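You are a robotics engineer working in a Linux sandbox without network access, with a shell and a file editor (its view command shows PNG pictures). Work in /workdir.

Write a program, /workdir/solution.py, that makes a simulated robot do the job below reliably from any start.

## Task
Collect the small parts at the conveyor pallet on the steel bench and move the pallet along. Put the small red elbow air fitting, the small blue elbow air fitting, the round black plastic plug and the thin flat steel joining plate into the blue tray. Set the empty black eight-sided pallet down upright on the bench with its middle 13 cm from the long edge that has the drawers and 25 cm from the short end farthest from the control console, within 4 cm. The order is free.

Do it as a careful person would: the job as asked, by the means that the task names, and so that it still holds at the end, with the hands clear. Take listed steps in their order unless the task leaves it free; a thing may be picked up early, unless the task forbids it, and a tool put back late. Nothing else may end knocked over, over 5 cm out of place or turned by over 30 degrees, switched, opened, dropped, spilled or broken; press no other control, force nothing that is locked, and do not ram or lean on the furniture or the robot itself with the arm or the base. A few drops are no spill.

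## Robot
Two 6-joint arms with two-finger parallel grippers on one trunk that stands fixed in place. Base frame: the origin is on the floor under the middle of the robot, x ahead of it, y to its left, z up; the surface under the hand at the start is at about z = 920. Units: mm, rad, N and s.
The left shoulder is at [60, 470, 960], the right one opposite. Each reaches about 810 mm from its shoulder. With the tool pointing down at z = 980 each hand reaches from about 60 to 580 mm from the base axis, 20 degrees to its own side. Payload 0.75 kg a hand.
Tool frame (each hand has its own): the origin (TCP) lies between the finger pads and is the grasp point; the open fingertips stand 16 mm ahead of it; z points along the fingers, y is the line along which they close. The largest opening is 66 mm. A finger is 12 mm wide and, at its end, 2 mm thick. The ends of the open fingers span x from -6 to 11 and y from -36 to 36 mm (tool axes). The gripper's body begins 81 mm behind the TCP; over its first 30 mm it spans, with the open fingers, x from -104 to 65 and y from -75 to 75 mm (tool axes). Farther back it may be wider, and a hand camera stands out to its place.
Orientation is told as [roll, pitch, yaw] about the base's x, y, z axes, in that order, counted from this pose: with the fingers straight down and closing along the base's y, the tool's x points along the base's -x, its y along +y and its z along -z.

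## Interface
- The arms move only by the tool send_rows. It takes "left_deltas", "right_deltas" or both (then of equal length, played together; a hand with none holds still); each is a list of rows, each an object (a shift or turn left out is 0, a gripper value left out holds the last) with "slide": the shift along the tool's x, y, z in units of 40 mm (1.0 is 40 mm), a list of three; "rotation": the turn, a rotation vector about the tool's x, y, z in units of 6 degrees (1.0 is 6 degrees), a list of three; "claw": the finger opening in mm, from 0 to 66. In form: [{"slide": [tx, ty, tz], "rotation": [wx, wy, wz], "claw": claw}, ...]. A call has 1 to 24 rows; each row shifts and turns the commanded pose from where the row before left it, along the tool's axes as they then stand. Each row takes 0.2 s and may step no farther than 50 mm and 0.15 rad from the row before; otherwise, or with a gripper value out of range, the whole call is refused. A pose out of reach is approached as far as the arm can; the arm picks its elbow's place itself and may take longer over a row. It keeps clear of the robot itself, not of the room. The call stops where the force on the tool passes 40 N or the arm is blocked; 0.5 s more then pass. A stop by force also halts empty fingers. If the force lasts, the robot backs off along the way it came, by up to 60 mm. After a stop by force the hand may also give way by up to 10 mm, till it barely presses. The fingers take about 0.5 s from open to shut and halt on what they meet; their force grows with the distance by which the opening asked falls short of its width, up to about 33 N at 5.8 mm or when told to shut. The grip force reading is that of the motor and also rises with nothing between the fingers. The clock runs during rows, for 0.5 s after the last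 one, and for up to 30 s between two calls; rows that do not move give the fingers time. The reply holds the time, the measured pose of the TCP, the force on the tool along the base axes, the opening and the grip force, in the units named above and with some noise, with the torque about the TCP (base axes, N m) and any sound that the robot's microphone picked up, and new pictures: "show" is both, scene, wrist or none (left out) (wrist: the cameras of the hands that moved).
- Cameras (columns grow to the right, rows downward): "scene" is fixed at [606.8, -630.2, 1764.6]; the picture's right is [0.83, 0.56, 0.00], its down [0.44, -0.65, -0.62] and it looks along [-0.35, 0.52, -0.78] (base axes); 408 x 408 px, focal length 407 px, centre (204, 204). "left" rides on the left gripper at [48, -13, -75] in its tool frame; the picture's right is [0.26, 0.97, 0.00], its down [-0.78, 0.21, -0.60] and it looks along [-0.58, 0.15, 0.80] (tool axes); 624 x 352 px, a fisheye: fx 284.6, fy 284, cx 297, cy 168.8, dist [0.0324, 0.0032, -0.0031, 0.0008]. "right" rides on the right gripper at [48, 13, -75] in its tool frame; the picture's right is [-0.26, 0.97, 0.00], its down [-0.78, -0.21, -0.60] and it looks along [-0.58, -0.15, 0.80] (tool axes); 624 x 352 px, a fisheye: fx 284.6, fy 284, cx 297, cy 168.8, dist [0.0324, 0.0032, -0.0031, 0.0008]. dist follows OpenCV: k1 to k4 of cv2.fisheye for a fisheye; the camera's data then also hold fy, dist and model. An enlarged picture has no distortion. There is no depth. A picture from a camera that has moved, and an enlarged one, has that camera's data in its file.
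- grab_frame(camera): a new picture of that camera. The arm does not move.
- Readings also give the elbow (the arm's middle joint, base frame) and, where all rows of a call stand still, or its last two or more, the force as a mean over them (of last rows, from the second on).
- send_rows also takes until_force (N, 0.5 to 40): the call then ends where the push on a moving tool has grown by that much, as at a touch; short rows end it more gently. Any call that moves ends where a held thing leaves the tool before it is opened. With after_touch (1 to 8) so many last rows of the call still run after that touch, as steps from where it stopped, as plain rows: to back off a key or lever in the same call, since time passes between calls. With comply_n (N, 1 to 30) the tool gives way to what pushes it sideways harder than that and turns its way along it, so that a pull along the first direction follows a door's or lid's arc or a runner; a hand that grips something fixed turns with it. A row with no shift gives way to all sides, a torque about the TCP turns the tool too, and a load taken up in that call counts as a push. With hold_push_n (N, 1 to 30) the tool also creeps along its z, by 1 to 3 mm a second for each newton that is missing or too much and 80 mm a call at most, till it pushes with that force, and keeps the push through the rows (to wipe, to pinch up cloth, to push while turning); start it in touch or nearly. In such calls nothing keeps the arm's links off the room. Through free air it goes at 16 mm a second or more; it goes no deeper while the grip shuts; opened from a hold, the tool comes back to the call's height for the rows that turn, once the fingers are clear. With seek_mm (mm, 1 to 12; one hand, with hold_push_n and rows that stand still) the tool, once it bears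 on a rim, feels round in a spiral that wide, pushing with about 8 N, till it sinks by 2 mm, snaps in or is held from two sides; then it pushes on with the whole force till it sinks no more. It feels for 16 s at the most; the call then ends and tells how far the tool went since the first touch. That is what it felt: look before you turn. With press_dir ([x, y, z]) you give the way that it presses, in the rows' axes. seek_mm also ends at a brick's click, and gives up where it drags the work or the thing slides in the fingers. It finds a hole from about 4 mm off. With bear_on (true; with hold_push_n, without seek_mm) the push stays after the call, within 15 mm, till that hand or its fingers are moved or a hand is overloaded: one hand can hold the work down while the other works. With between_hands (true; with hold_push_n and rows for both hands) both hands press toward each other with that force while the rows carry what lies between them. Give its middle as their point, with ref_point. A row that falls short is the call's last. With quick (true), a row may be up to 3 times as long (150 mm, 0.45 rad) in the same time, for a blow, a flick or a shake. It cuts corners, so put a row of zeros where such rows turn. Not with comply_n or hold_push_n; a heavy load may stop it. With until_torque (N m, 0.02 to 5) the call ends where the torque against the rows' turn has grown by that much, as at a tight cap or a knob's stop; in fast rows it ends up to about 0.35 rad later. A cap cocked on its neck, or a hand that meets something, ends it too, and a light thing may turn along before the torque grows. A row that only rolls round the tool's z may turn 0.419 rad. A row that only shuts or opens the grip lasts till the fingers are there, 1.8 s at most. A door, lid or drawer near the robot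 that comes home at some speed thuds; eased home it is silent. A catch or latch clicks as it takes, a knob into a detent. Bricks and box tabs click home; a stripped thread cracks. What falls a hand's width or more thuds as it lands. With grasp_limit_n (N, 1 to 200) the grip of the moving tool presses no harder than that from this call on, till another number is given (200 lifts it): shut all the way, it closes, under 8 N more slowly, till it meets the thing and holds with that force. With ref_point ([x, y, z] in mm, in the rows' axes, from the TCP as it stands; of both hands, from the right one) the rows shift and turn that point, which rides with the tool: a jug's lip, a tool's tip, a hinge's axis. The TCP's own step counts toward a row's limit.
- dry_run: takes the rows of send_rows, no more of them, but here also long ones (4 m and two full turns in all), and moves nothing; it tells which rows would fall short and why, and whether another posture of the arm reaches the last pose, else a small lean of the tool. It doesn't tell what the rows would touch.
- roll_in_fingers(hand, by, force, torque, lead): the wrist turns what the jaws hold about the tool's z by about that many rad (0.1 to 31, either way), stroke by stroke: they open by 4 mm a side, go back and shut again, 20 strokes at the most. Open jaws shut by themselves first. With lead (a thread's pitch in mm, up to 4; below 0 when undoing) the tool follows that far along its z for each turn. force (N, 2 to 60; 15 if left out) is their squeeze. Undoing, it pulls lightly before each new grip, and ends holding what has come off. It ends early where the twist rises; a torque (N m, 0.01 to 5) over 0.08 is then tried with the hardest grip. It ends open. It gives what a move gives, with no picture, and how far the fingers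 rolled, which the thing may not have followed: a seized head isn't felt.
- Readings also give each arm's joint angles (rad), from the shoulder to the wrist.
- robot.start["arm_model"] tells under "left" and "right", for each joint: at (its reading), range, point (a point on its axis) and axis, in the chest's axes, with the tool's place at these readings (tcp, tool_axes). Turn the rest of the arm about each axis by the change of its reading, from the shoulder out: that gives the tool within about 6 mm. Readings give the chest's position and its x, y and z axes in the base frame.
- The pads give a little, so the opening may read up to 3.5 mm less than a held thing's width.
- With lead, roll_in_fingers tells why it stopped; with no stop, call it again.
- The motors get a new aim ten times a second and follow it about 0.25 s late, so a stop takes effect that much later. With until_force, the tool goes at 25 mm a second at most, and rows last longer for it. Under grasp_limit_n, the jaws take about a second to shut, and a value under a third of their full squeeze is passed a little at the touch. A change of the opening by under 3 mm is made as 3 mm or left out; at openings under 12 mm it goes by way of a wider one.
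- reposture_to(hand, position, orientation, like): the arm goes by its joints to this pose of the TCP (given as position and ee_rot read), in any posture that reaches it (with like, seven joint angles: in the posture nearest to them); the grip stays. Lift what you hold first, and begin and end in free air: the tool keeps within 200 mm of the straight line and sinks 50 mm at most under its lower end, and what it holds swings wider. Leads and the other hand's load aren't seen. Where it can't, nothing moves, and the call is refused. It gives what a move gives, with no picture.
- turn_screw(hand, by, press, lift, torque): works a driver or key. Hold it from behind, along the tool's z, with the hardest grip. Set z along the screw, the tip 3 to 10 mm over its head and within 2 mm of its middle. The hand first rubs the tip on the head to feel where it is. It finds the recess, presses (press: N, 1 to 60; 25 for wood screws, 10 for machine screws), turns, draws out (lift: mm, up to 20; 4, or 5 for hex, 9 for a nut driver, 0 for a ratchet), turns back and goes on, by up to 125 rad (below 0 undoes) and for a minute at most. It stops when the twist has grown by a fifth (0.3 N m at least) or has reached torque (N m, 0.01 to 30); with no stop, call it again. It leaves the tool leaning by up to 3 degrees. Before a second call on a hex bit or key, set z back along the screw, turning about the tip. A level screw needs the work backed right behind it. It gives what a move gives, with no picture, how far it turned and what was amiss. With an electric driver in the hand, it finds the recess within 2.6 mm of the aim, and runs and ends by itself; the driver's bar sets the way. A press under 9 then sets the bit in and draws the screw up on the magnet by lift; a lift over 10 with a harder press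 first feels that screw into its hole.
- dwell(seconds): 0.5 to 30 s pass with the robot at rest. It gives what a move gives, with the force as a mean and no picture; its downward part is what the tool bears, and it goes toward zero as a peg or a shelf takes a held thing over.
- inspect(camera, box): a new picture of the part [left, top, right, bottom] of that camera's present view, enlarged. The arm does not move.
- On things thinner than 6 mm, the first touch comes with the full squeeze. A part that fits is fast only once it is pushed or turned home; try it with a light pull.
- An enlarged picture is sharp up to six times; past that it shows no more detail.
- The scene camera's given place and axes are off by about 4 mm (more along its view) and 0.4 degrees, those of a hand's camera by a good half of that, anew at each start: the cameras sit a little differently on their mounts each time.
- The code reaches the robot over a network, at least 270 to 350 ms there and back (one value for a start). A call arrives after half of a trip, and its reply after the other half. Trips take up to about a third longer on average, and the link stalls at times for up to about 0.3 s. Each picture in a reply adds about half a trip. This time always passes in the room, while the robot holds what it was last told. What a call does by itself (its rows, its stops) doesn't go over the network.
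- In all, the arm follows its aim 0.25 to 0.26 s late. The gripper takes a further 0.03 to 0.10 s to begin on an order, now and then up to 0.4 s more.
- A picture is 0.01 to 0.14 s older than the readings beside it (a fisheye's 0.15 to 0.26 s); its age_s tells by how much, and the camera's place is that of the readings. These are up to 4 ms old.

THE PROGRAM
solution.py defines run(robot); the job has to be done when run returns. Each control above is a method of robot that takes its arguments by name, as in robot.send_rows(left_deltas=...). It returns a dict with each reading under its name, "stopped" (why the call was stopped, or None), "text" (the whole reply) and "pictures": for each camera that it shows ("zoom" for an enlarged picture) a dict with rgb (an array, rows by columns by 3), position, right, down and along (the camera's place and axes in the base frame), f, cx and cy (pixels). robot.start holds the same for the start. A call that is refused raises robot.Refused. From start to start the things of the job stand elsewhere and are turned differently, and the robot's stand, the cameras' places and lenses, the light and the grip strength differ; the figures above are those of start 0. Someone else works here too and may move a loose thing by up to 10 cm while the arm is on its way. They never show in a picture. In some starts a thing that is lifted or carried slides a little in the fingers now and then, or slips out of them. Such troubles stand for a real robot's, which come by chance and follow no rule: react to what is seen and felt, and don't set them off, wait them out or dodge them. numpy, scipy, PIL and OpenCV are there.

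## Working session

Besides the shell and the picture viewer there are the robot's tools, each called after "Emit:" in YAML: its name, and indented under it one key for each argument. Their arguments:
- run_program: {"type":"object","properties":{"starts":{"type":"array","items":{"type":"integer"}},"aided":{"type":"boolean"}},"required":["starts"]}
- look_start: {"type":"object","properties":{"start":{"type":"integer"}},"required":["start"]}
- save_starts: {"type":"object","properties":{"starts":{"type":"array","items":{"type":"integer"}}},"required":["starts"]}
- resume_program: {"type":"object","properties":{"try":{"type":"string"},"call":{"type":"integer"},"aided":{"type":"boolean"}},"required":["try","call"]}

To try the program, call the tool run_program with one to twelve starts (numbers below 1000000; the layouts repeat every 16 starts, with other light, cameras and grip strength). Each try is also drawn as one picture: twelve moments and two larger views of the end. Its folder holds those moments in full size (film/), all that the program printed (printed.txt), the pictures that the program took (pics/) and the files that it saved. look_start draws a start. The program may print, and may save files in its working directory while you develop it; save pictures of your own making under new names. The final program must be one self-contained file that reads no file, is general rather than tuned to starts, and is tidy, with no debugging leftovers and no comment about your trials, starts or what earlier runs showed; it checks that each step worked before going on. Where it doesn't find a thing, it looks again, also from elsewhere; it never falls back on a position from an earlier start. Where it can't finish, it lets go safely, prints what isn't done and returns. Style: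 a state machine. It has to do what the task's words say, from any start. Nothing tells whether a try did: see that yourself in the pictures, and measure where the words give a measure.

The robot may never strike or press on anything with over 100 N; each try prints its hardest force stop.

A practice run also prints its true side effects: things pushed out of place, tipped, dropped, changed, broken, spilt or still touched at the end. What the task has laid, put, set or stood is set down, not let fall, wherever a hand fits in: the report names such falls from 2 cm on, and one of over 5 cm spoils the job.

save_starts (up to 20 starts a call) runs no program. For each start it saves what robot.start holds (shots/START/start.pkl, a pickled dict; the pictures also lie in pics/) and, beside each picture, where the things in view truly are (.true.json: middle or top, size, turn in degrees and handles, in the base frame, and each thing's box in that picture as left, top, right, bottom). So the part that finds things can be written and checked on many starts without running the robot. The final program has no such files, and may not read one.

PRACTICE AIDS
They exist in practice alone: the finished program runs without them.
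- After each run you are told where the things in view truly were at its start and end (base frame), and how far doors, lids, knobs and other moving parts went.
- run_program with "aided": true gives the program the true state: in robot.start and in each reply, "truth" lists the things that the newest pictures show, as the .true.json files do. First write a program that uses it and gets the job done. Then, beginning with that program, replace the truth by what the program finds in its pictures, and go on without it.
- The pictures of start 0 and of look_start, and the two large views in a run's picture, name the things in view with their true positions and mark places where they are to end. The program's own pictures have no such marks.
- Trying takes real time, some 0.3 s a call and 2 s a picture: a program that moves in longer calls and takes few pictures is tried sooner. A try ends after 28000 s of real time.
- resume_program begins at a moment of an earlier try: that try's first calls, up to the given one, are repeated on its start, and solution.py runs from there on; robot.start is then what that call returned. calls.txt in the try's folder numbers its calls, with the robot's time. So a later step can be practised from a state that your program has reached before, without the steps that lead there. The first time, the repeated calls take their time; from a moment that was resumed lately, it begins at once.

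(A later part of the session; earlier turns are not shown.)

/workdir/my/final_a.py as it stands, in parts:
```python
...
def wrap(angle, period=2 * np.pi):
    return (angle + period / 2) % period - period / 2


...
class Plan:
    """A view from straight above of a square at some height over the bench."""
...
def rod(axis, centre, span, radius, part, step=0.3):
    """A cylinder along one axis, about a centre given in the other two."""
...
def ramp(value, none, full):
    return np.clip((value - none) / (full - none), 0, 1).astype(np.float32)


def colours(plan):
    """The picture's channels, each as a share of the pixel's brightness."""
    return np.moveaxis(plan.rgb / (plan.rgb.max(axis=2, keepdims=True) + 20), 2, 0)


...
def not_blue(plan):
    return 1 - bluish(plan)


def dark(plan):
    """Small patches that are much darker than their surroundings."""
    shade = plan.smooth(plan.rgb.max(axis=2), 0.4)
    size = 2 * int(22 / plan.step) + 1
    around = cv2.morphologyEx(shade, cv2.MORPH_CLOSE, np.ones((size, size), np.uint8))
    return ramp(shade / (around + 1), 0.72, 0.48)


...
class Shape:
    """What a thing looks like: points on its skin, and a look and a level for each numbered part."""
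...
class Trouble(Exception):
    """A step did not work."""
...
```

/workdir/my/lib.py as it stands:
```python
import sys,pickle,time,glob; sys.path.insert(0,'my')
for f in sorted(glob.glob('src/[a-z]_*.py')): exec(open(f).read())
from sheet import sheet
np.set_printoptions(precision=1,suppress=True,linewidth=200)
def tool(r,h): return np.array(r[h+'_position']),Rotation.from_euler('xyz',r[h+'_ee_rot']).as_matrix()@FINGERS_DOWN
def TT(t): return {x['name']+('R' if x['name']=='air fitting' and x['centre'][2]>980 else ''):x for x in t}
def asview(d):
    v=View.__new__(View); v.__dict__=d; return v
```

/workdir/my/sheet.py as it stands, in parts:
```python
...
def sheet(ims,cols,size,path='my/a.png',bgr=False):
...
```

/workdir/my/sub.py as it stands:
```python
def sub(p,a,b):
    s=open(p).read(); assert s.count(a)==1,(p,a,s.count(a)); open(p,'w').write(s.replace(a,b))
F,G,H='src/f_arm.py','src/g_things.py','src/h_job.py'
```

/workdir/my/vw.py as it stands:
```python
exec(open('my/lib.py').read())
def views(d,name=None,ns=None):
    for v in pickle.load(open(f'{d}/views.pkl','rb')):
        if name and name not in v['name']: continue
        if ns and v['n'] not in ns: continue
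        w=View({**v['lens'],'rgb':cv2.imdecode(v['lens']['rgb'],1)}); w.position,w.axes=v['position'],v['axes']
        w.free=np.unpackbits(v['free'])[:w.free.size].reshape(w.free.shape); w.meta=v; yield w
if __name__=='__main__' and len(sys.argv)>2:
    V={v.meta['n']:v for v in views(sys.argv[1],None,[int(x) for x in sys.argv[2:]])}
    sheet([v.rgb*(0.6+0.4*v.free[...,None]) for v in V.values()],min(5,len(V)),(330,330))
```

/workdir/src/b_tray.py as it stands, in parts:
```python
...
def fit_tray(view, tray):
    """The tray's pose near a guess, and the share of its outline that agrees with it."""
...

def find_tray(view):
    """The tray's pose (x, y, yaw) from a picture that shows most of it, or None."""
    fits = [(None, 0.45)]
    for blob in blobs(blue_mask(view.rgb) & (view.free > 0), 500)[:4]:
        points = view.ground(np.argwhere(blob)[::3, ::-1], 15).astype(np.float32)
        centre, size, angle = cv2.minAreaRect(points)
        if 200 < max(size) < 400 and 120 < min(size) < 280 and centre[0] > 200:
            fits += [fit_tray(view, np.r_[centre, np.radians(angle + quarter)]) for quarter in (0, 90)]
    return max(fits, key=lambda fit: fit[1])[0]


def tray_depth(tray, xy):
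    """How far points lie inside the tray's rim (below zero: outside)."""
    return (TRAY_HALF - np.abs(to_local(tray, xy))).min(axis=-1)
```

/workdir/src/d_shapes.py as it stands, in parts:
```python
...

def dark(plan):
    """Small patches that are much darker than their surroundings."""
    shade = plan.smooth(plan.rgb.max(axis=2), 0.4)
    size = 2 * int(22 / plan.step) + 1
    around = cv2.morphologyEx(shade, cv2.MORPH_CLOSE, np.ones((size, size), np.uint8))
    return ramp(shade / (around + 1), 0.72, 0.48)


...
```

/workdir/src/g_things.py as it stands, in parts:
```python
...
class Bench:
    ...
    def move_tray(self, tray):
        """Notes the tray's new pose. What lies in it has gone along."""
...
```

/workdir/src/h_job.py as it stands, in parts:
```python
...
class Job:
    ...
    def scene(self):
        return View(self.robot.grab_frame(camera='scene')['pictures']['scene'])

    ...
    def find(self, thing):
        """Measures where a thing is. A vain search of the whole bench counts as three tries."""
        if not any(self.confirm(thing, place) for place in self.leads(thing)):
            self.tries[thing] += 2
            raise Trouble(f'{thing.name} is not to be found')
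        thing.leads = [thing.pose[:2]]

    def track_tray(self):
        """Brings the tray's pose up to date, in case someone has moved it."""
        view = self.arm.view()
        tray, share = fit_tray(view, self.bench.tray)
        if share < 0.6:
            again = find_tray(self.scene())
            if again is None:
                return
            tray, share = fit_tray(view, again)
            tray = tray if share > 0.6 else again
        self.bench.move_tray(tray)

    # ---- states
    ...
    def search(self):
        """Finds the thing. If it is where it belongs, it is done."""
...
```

```bash
cd /workdir; cat > /tmp/e1.py <<'E'
exec(open('my/sub.py').read())
B='src/b_tray.py'
sub(B,'''def find_tray(view):
    """The tray's pose (x, y, yaw) from a picture that shows most of it, or None."""
    fits = [(None, 0.45)]
''','''def find_tray(view, guesses=()):
    """The tray's pose (x, y, yaw) from a picture that shows most of it, or None."""
    fits = [(None, 0.45)] + [fit_tray(view, guess) for guess in guesses]
''')
sub(B,'''def tray_depth(tray, xy):''','''def tray_gap(first, second):
    """About how far the tray's rim goes from one pose to another."""
    return np.linalg.norm(first[:2] - second[:2]) + 120 * abs(wrap(first[2] - second[2], np.pi))


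def tray_depth(tray, xy):''')
sub(H,'''        """Brings the tray's pose up to date, in case someone has moved it."""
        view = self.arm.view()
        tray, share = fit_tray(view, self.bench.tray)
        if share < 0.6:
            again = find_tray(self.scene())
            if again is None:
                return
            tray, share = fit_tray(view, again)
            tray = tray if share > 0.6 else again
        self.bench.move_tray(tray)
''','''        """Brings the tray's pose up to date. A hand sees little of it, so a jump must show in the scene too."""
        view, known = self.arm.view(), self.bench.tray
        tray, share = fit_tray(view, known)
        if share < 0.6 or tray_gap(tray, known) > 14:
            seen = find_tray(self.scene(), [known, tray])
            if seen is None or tray_gap(seen, known) < 20:
                return
            tray, share = fit_tray(view, seen)
            if share < 0.6 or tray_gap(tray, seen) > 20:
                tray = seen
        self.bench.move_tray(tray)
''')
sub(H,'''            self.tries[thing] += 2
            raise Trouble(f'{thing.name} is not to be found')''','''            self.tries[thing] += 2
            thing.pose, thing.base = None, 0.0
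            raise Trouble(f'{thing.name} is not to be found')''')
E
python /tmp/e1.py; cat > my/t_plug.py <<'E'
exec(open('my/vw.py').read().split("if __name__")[0])
def dark2(plan): return dark(plan)*not_blue(plan)
def dark3(plan):
    return dark(plan)*(1-ramp(colours(plan)[2]-colours(plan)[0],0.2,0.4))
S=[Shape([rod(2,(0,0),(0,6),11.65,1)],[(f,6.0)],0.1,3.0) for f in (dark,dark2,dark3)]
ims=[]
for d in sorted(glob.glob(sys.argv[1])):
    for w in views(d,'plug'):
        m=w.meta; r=[s.search(w,m['centre'],m['reach'],0.0,1) for s in S]
        sc=[x[0][0] if x else 0 for x in r]
        if min(sc)<0.75 and max(sc)>0.35:
            print(d,m['n'],np.round(sc,2).tolist(),[np.round(x[0][1][:2]).tolist() for x in r if x])
            best=r[int(np.argmax(sc))][0][1]; ims.append(Plan(w,best,30,6,0.3).rgb)
sheet(ims[:40],8,(200,200))
E
python my/t_plug.py 'runs/02[01]*'
```

```text
Traceback (most recent call last):
  File "/workdir/my/t_plug.py", line 8, in <module>
    for w in views(d,'plug'):
             ~~~~~^^^^^^^^^^
  File "<string>", line 3, in views
FileNotFoundError: [Errno 2] No such file or directory: 'runs/020_start1144/views.pkl'
```

View /workdir/my/a.png

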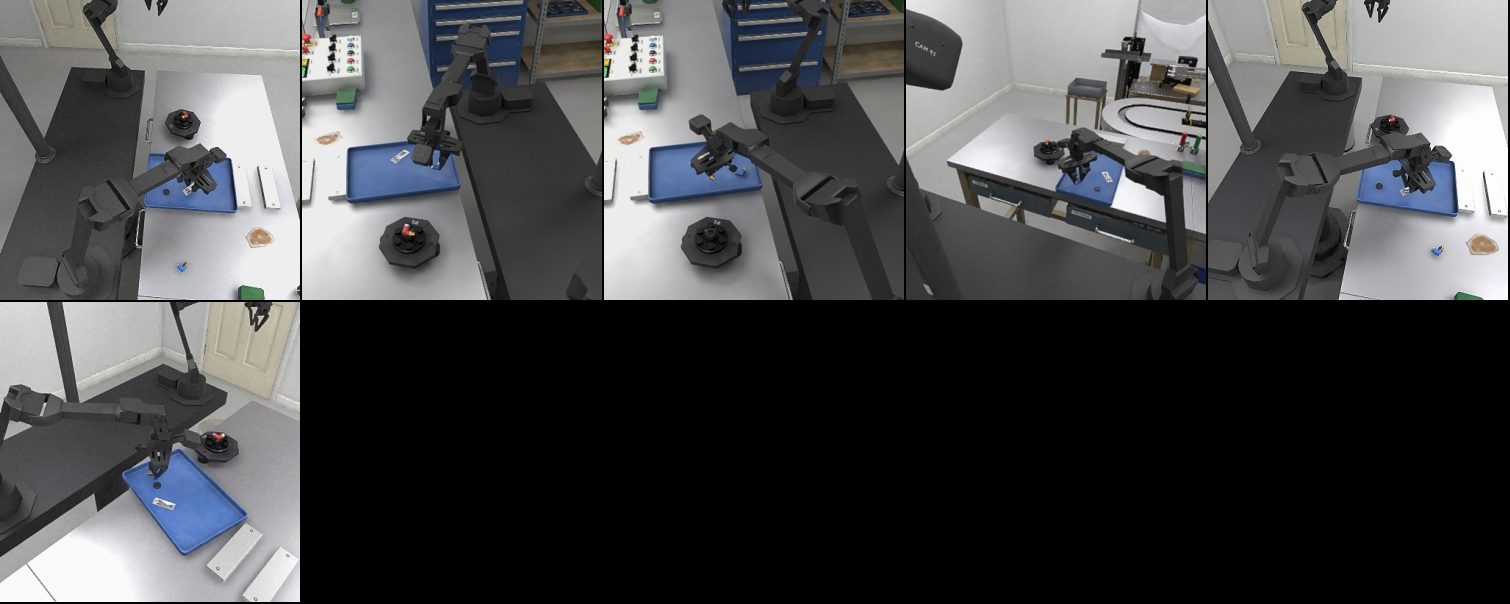

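```bash
cd /workdir; sed -i 's|for d in sorted(glob.glob(sys.argv\[1\])):|for d in [x[:-10] for x in sorted(glob.glob(sys.argv[1]+"/views.pkl"))]:|' my/t_plug.py; python my/t_plug.py 'runs/0[12]*' | tail -50
```

```text
runs/021_start414 389 [0.5600000023841858, 0.4099999964237213, 0.41999998688697815] [[591.0, -156.0], [614.0, -117.0], [614.0, -117.0]]
runs/021_start414 393 [0.5199999809265137, 0.17000000178813934, 0.20999999344348907] [[585.0, -218.0], [662.0, -220.0], [577.0, -406.0]]
runs/021_start414 401 [0.3700000047683716, 0.36000001430511475, 0.36000001430511475] [[577.0, -423.0], [546.0, -501.0], [546.0, -501.0]]
runs/021_start414 405 [0.5, 0.5, 0.5] [[543.0, -502.0], [543.0, -502.0], [543.0, -502.0]]
runs/021_start414 410 [0.44999998807907104, 0.3499999940395355, 0.3799999952316284] [[381.0, 75.0], [380.0, 74.0], [381.0, 75.0]]
runs/021_start414 414 [0.5299999713897705, 0.5299999713897705, 0.5299999713897705] [[523.0, 169.0], [523.0, 169.0], [523.0, 169.0]]
runs/021_start414 418 [0.5699999928474426, 0.5099999904632568, 0.5099999904632568] [[598.0, 51.0], [713.0, 25.0], [713.0, 25.0]]
runs/021_start414 426 [0.5600000023841858, 0.5600000023841858, 0.5600000023841858] [[545.0, 227.0], [545.0, 227.0], [545.0, 227.0]]
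runs/021_start414 430 [0.47999998927116394, 0.47999998927116394, 0.47999998927116394] [[529.0, 195.0], [529.0, 195.0], [529.0, 195.0]]
runs/021_start414 434 [0.4699999988079071, 0.4699999988079071, 0.4699999988079071] [[293.0, 291.0], [293.0, 291.0], [293.0, 291.0]]
runs/021_start414 438 [0.44999998807907104, 0.44999998807907104, 0.44999998807907104] [[496.0, 260.0], [496.0, 260.0], [496.0, 260.0]]
runs/021_start416 155 [0.5600000023841858, 0.8399999737739563, 0.8299999833106995] [[347.0, -225.0], [348.0, -225.0], [348.0, -225.0]]
runs/021_start416 163 [0.5600000023841858, 0.8399999737739563, 0.8199999928474426] [[348.0, -224.0], [349.0, -225.0], [349.0, -225.0]]
runs/021_start416 166 [0.5899999737739563, 0.8100000023841858, 0.8100000023841858] [[347.0, -225.0], [348.0, -225.0], [347.0, -225.0]]
runs/021_start416 182 [0.5600000023841858, 0.8399999737739563, 0.8199999928474426] [[348.0, -224.0], [348.0, -225.0], [349.0, -224.0]]
runs/021_start416 186 [0.6000000238418579, 0.15000000596046448, 0.15000000596046448] [[613.0, -225.0], [643.0, -219.0], [642.0, -219.0]]
runs/021_start416 190 [0.5699999928474426, 0.8500000238418579, 0.8299999833106995] [[348.0, -224.0], [349.0, -224.0], [349.0, -224.0]]
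runs/021_start416 194 [0.5899999737739563, 0.8399999737739563, 0.8100000023841858] [[348.0, -224.0], [350.0, -224.0], [350.0, -224.0]]
runs/021_start416 202 [0.5299999713897705, 0.41999998688697815, 0.4300000071525574] [[562.0, -356.0], [562.0, -356.0], [562.0, -356.0]]
runs/021_start416 206 [0.47999998927116394, 0.4699999988079071, 0.47999998927116394] [[350.0, 43.0], [350.0, 43.0], [350.0, 43.0]]
runs/021_start416 209 [0.6600000262260437, 0.6600000262260437, 0.6600000262260437] [[397.0, 43.0], [397.0, 43.0], [397.0, 43.0]]
runs/021_start416 220 [0.6000000238418579, 0.4000000059604645, 0.4000000059604645] [[613.0, -229.0], [712.0, -207.0], [712.0, -207.0]]
runs/021_start416 225 [0.5899999737739563, 0.41999998688697815, 0.41999998688697815] [[613.0, -224.0], [561.0, -356.0], [561.0, -356.0]]
runs/021_start416 229 [0.49000000953674316, 0.41999998688697815, 0.41999998688697815] [[614.0, -31.0], [712.0, -139.0], [712.0, -139.0]]
runs/021_start416 233 [0.3700000047683716, 0.23000000417232513, 0.25999999046325684] [[601.0, -482.0], [586.0, -540.0], [587.0, -539.0]]
runs/021_start416 238 [0.550000011920929, 0.550000011920929, 0.550000011920929] [[349.0, 69.0], [349.0, 69.0], [349.0, 69.0]]
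runs/021_start416 242 [0.41999998688697815, 0.41999998688697815, 0.41999998688697815] [[392.0, 85.0], [392.0, 85.0], [392.0, 85.0]]
runs/021_start416 247 [0.5400000214576721, 0.5, 0.5400000214576721] [[594.0, -21.0], [591.0, -15.0], [591.0, -15.0]]
runs/021_start416 251 [0.3499999940395355, 0.3499999940395355, 0.3499999940395355] [[286.0, 254.0], [286.0, 254.0], [286.0, 254.0]]
runs/021_start416 263 [0.47999998927116394, 0.47999998927116394, 0.47999998927116394] [[284.0, 296.0], [284.0, 296.0], [284.0, 296.0]]
runs/021_start416 279 [0.5600000023841858, 0.8299999833106995, 0.8100000023841858] [[347.0, -224.0], [348.0, -224.0], [348.0, -224.0]]
runs/021_start416 283 [0.6000000238418579, 0.15000000596046448, 0.14000000059604645] [[613.0, -225.0], [643.0, -219.0], [642.0, -219.0]]
runs/021_start416 287 [0.47999998927116394, 0.8299999833106995, 0.8100000023841858] [[288.0, -224.0], [350.0, -225.0], [349.0, -225.0]]
runs/021_start416 290 [0.5400000214576721, 0.8299999833106995, 0.8299999833106995] [[226.0, -288.0], [348.0, -224.0], [348.0, -224.0]]
runs/021_start416 307 [0.550000011920929, 0.8399999737739563, 0.8199999928474426] [[348.0, -224.0], [349.0, -224.0], [349.0, -224.0]]
runs/021_start416 311 [0.6000000238418579, 0.15000000596046448, 0.14000000059604645] [[613.0, -225.0], [643.0, -219.0], [642.0, -219.0]]
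runs/021_start416 316 [0.5699999928474426, 0.8500000238418579, 0.8299999833106995] [[348.0, -224.0], [349.0, -225.0], [349.0, -225.0]]
runs/021_start416 320 [0.5799999833106995, 0.800000011920929, 0.7900000214576721] [[349.0, -224.0], [350.0, -224.0], [350.0, -224.0]]
runs/021_start416 327 [0.5299999713897705, 0.41999998688697815, 0.4300000071525574] [[562.0, -356.0], [562.0, -356.0], [562.0, -356.0]]
runs/021_start416 331 [0.49000000953674316, 0.49000000953674316, 0.49000000953674316] [[351.0, 43.0], [351.0, 43.0], [351.0, 43.0]]
runs/021_start416 334 [0.5899999737739563, 0.5899999737739563, 0.5899999737739563] [[400.0, 44.0], [400.0, 44.0], [400.0, 44.0]]
runs/021_start416 346 [0.6000000238418579, 0.4000000059604645, 0.4000000059604645] [[613.0, -229.0], [716.0, -207.0], [716.0, -207.0]]
runs/021_start416 350 [0.5799999833106995, 0.41999998688697815, 0.4300000071525574] [[613.0, -224.0], [561.0, -356.0], [561.0, -356.0]]
runs/021_start416 354 [0.5, 0.41999998688697815, 0.41999998688697815] [[614.0, -31.0], [712.0, -136.0], [712.0, -136.0]]
runs/021_start416 358 [0.3700000047683716, 0.25, 0.2800000011920929] [[601.0, -482.0], [586.0, -538.0], [587.0, -539.0]]
runs/021_start416 363 [0.550000011920929, 0.550000011920929, 0.550000011920929] [[348.0, 69.0], [348.0, 69.0], [348.0, 69.0]]
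runs/021_start416 367 [0.44999998807907104, 0.44999998807907104, 0.44999998807907104] [[393.0, 85.0], [393.0, 85.0], [393.0, 85.0]]
runs/021_start416 371 [0.5799999833106995, 0.5299999713897705, 0.5600000023841858] [[596.0, -25.0], [589.0, -14.0], [590.0, -15.0]]
runs/021_start416 375 [0.41999998688697815, 0.41999998688697815, 0.41999998688697815] [[291.0, 190.0], [291.0, 190.0], [291.0, 190.0]]
runs/021_start416 387 [0.49000000953674316, 0.49000000953674316, 0.49000000953674316] [[285.0, 297.0], [285.0, 297.0], [285.0, 297.0]]
```

View /workdir/my/a.png

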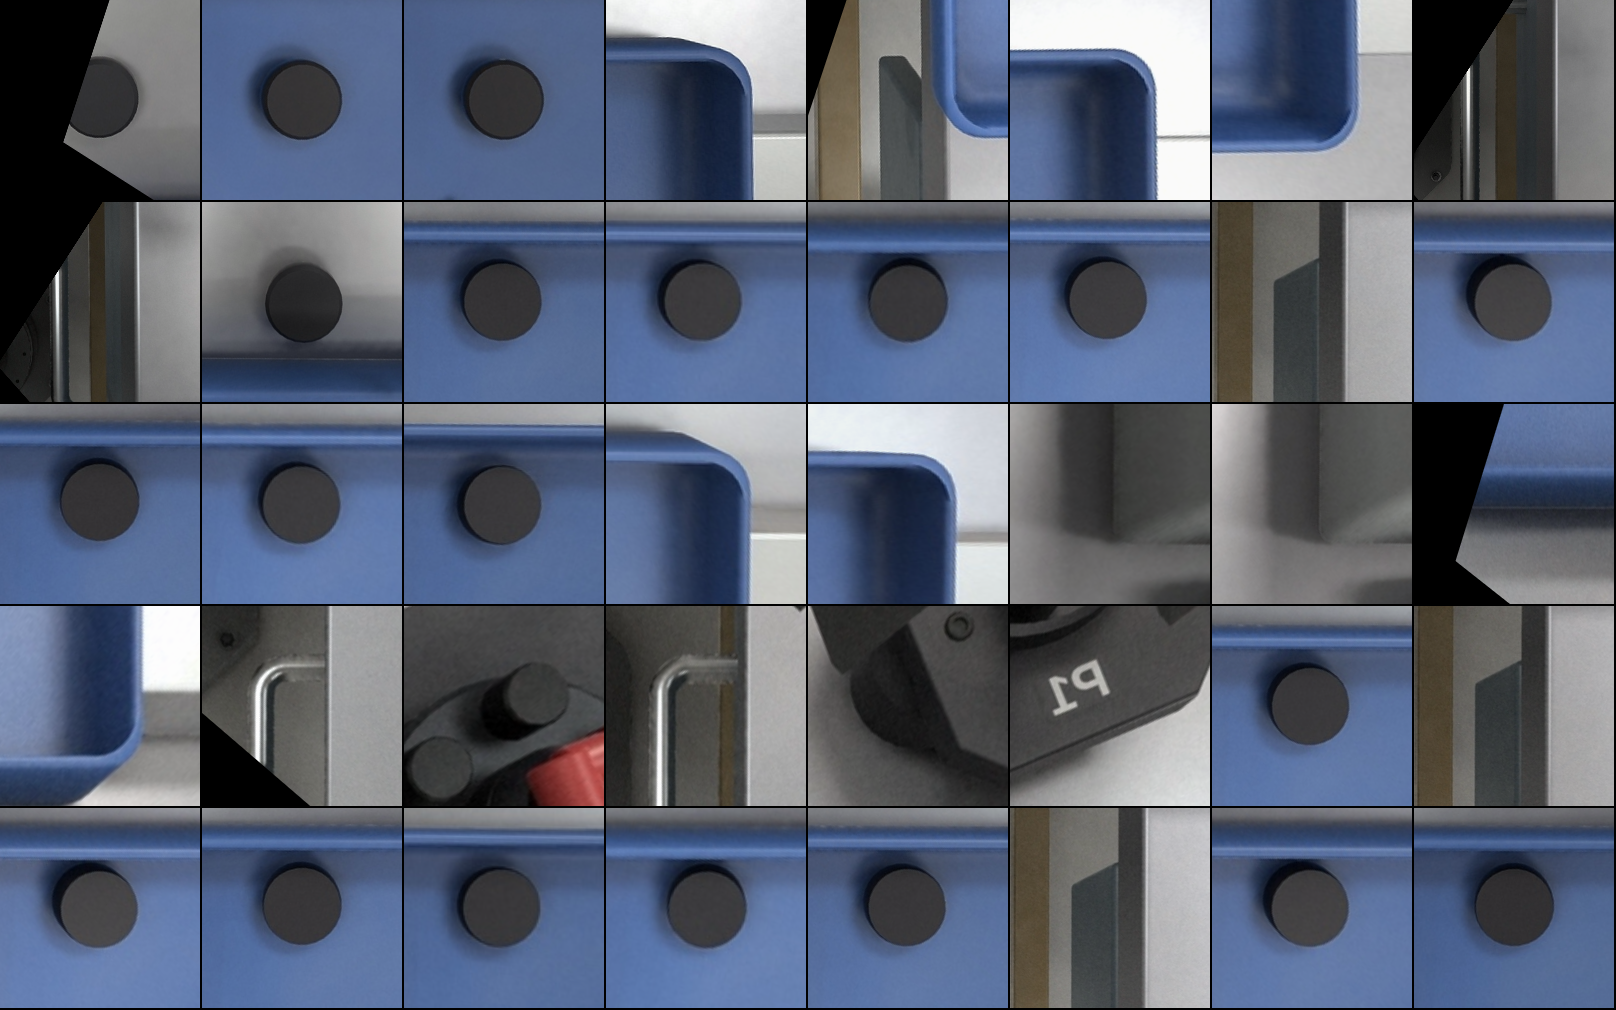

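```bash
cd /workdir; cat > my/t_plug.py <<'E'
exec(open('my/vw.py').read().split("if __name__")[0])
def dark2(plan): return dark(plan)*not_blue(plan)
S=[Shape([rod(2,(0,0),(0,6),11.65,1)],[(f,6.0)],0.1,3.0) for f in (dark,dark2)]
ims=[];n=0
for d in [x[:-10] for x in sorted(glob.glob(sys.argv[1]+"/views.pkl"))]:
    for w in views(d,'plug'):
        m=w.meta; r=[s.search(w,m['centre'],m['reach'],0.0,1) for s in S]; n+=1
        sc=[float(x[0][0]) if x else 0 for x in r]
        if 0.6<sc[1]<0.78 or (sc[0]>0.68 and sc[1]<sc[0]-0.03):
            print(d,m['n'],np.round(sc,2).tolist(),[np.round(x[0][1][:2]).tolist() for x in r if x])
            best=r[int(np.argmax(sc))][0][1]; ims.append(Plan(w,best,30,6,0.3).rgb)
print(n); sheet(ims[:40],8,(200,200))
E
python my/t_plug.py 'runs/0[12]*' | tail -50
```

```text
runs/010_start11 122 [0.71, 0.71] [[290.0, -233.0], [290.0, -233.0]]
runs/012_start255 130 [0.76, 0.76] [[339.0, -349.0], [339.0, -349.0]]
runs/013_start400 109 [0.76, 0.76] [[332.0, -457.0], [332.0, -457.0]]
runs/013_start404 114 [0.77, 0.77] [[276.0, -356.0], [276.0, -356.0]]
runs/018_start409 118 [0.77, 0.77] [[274.0, -333.0], [274.0, -333.0]]
runs/021_start1263 281 [0.66, 0.66] [[478.0, 272.0], [478.0, 272.0]]
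runs/021_start1263 424 [0.67, 0.67] [[478.0, 272.0], [478.0, 272.0]]
runs/021_start412 523 [0.57, 0.7] [[395.0, -144.0], [395.0, -144.0]]
runs/021_start412 527 [0.55, 0.67] [[395.0, -143.0], [395.0, -145.0]]
runs/021_start412 530 [0.59, 0.64] [[395.0, -144.0], [395.0, -144.0]]
runs/021_start412 547 [0.56, 0.71] [[395.0, -144.0], [396.0, -145.0]]
runs/021_start412 551 [0.54, 0.65] [[396.0, -142.0], [396.0, -144.0]]
runs/021_start412 559 [0.58, 0.68] [[395.0, -142.0], [396.0, -145.0]]
runs/021_start412 598 [0.66, 0.66] [[450.0, 64.0], [450.0, 64.0]]
runs/021_start412 637 [0.56, 0.7] [[395.0, -144.0], [396.0, -144.0]]
runs/021_start412 640 [0.55, 0.65] [[395.0, -142.0], [396.0, -145.0]]
runs/021_start412 643 [0.47, 0.64] [[345.0, -213.0], [395.0, -144.0]]
runs/021_start412 660 [0.56, 0.71] [[395.0, -144.0], [395.0, -145.0]]
runs/021_start412 664 [0.54, 0.66] [[396.0, -141.0], [396.0, -144.0]]
runs/021_start412 672 [0.58, 0.68] [[395.0, -142.0], [396.0, -145.0]]
runs/021_start412 712 [0.67, 0.67] [[450.0, 64.0], [450.0, 64.0]]
runs/021_start413 161 [0.53, 0.62] [[363.0, -220.0], [363.0, -219.0]]
runs/021_start414 170 [0.65, 0.66] [[394.0, -170.0], [394.0, -169.0]]
runs/021_start416 209 [0.66, 0.66] [[397.0, 43.0], [397.0, 43.0]]
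477
```

View /workdir/my/a.png

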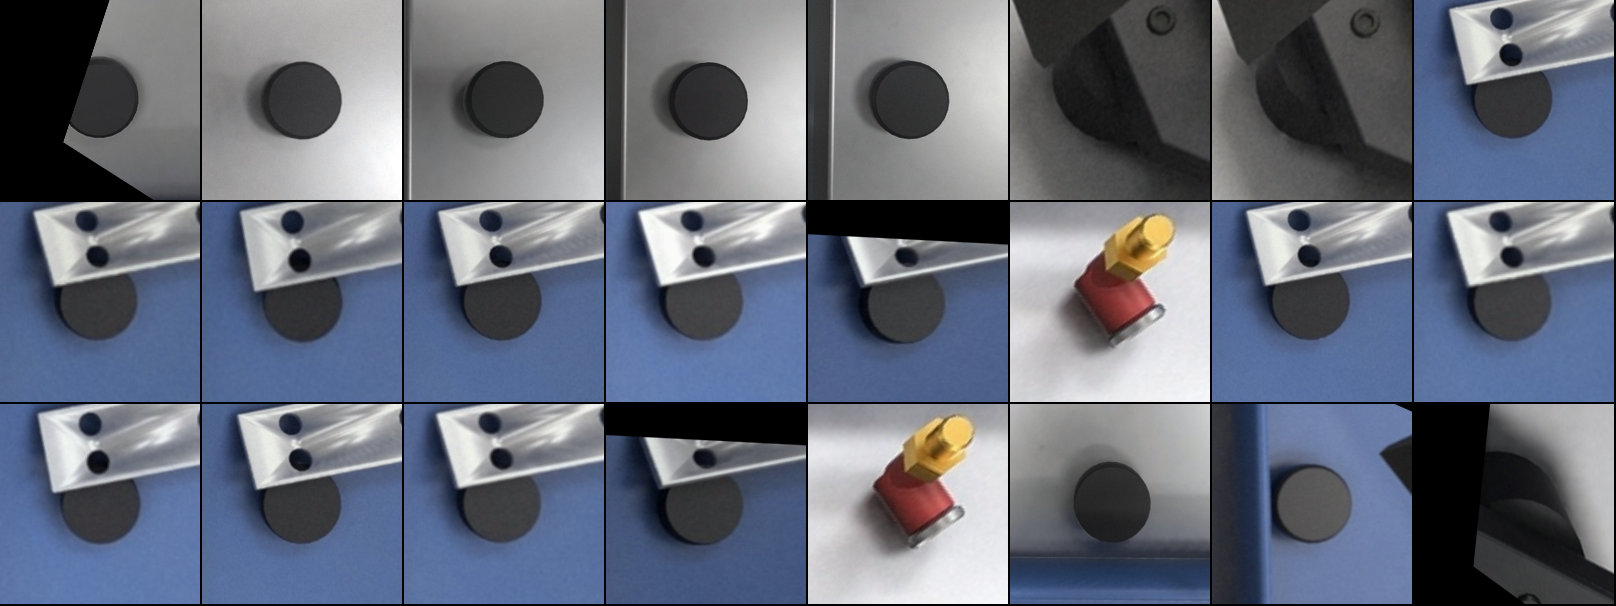

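```bash
cd /workdir; cat > /tmp/e2.py <<'E'
exec(open('my/sub.py').read())
D='src/d_shapes.py'
sub(D,'''def dark(plan):
    """Small patches that are much darker than their surroundings."""''','''def dark(plan):
    """Small colourless patches that are much darker than their surroundings."""''')
sub(D,'''    return ramp(shade / (around + 1), 0.72, 0.48)''','''    return ramp(shade / (around + 1), 0.72, 0.48) * ramp(np.ptp(colours(plan), axis=0), 0.32, 0.12)''')
E
python /tmp/e2.py; cat > /tmp/v.py <<'E'
exec(open('my/vw.py').read().split("if __name__")[0])
ims=[]
for d,ns,nm in (('runs/021_start413',[263,271,275,278],'plate'),('runs/021_start412',[328,346,355],'fitting'),('runs/021_start414',[638,648,667],'fitting')):
    for w in views(d,nm,ns):
        ims.append(w.rgb); print(d,w.meta['n'],w.meta['name'],w.meta['centre'],w.meta['reach'])
sheet(ims,5,(330,330))
E
python /tmp/v.py; grep -n "RAISED" runs/021_start413/log.txt runs/021_start412/log.txt runs/021_start414/log.txt | cut -c1-160 | head -40
```

```text
runs/021_start413 263 the joining plate [ 317.7 -206.4] 75
runs/021_start413 271 the joining plate [ 317.7 -206.4] 130
runs/021_start413 275 the joining plate [ 322.6 -225.5] 75
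runs/021_start413 278 the joining plate [ 317.7 -206.4] 130
runs/021_start412 328 the red fitting [428.2  22.1] 75
runs/021_start412 346 the red fitting [456.5  57.4] 75
runs/021_start412 355 the red fitting [456.3  57.7] 40
runs/021_start414 638 the red fitting [484.1  64. ] 75
runs/021_start414 648 the red fitting [484.1  64. ] 130
runs/021_start414 667 the red fitting [417.8  34.8] 75
runs/021_start413/log.txt:42:[144 254s] glide RAISED Trouble('dropped the plastic plug at depth -9')
runs/021_start413/log.txt:43:[144 254s] carry RAISED Trouble('dropped the plastic plug at depth -9')
runs/021_start413/log.txt:56:[161 274s] aim RAISED Trouble('the plastic plug is no longer there')
runs/021_start413/log.txt:133:[256 392s] glide RAISED Trouble('dropped the joining plate at depth -4')
runs/021_start413/log.txt:134:[256 392s] carry RAISED Trouble('dropped the joining plate at depth -4')
runs/021_start413/log.txt:197:[389 618s] search RAISED Trouble('the joining plate is not to be found')
runs/021_start413/log.txt:260:[528 869s] search RAISED Trouble('the joining plate is not to be found')
runs/021_start413/log.txt:289:[559 916s] glide RAISED Trouble('dropped the blue fitting at depth 14')
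runs/021_start413/log.txt:290:[559 916s] carry RAISED Trouble('dropped the blue fitting at depth 14')
runs/021_start413/log.txt:330:[617 1019s] glide RAISED Trouble('dropped the red fitting at depth -17')
runs/021_start413/log.txt:331:[617 1019s] carry RAISED Trouble('dropped the red fitting at depth -17')
runs/021_start412/log.txt:39:[146 258s] glide RAISED Trouble('dropped the plastic plug at depth -1')
runs/021_start412/log.txt:40:[146 258s] carry RAISED Trouble('dropped the plastic plug at depth -1')
runs/021_start412/log.txt:119:[238 377s] glide RAISED Trouble('dropped the joining plate at depth 19')
runs/021_start412/log.txt:120:[238 377s] carry RAISED Trouble('dropped the joining plate at depth 19')
runs/021_start412/log.txt:152:[278 433s] glide RAISED Trouble('dropped the blue fitting at depth 14')
runs/021_start412/log.txt:153:[278 433s] carry RAISED Trouble('dropped the blue fitting at depth 14')
runs/021_start412/log.txt:186:[321 512s] glide RAISED Trouble('dropped the red fitting at depth 6')
runs/021_start412/log.txt:187:[321 512s] carry RAISED Trouble('dropped the red fitting at depth 6')
runs/021_start412/log.txt:223:[365 612s] aim RAISED Trouble('the red fitting does not stay put')
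runs/021_start412/log.txt:246:[386 659s] aim RAISED Trouble('the red fitting does not stay put')
runs/021_start412/log.txt:269:[411 710s] aim RAISED Trouble('the red fitting does not stay put')
runs/021_start412/log.txt:292:[432 758s] aim RAISED Trouble('the red fitting does not stay put')
runs/021_start412/log.txt:315:[454 806s] aim RAISED Trouble('the red fitting does not stay put')
runs/021_start412/log.txt:428:[630 1056s] search RAISED Trouble('the plastic plug is not to be found')
runs/021_start412/log.txt:483:[744 1221s] search RAISED Trouble('the plastic plug is not to be found')
runs/021_start414/log.txt:23:[126 242s] aim RAISED Trouble('the plastic plug is no longer there')
runs/021_start414/log.txt:56:[159 286s] glide RAISED Trouble('dropped the plastic plug at depth 19')
runs/021_start414/log.txt:57:[159 286s] carry RAISED Trouble('dropped the plastic plug at depth 19')
runs/021_start414/log.txt:122:[296 482s] search RAISED Trouble('the plastic plug is not to be found')
runs/021_start414/log.txt:189:[442 712s] search RAISED Trouble('the plastic plug is not to be found')
runs/021_start414/log.txt:217:[468 754s] glide RAISED Trouble('dropped the joining plate at depth -16')
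runs/021_start414/log.txt:218:[468 754s] carry RAISED Trouble('dropped the joining plate at depth -16')
runs/021_start414/log.txt:231:[484 776s] aim RAISED Trouble('the joining plate is no longer there')
runs/021_start414/log.txt:309:[574 898s] glide RAISED Trouble('dropped the blue fitting at depth 13')
runs/021_start414/log.txt:310:[574 898s] carry RAISED Trouble('dropped the blue fitting at depth 13')
runs/021_start414/log.txt:352:[631 999s] glide RAISED Trouble('dropped the red fitting at depth 20')
runs/021_start414/log.txt:353:[631 999s] carry RAISED Trouble('dropped the red fitting at depth 20')
runs/021_start414/log.txt:442:[765 1338s] search RAISED Trouble('the red fitting is not to be found')
runs/021_start414/log.txt:528:[897 1682s] search RAISED Trouble('the red fitting is not to be found')
```

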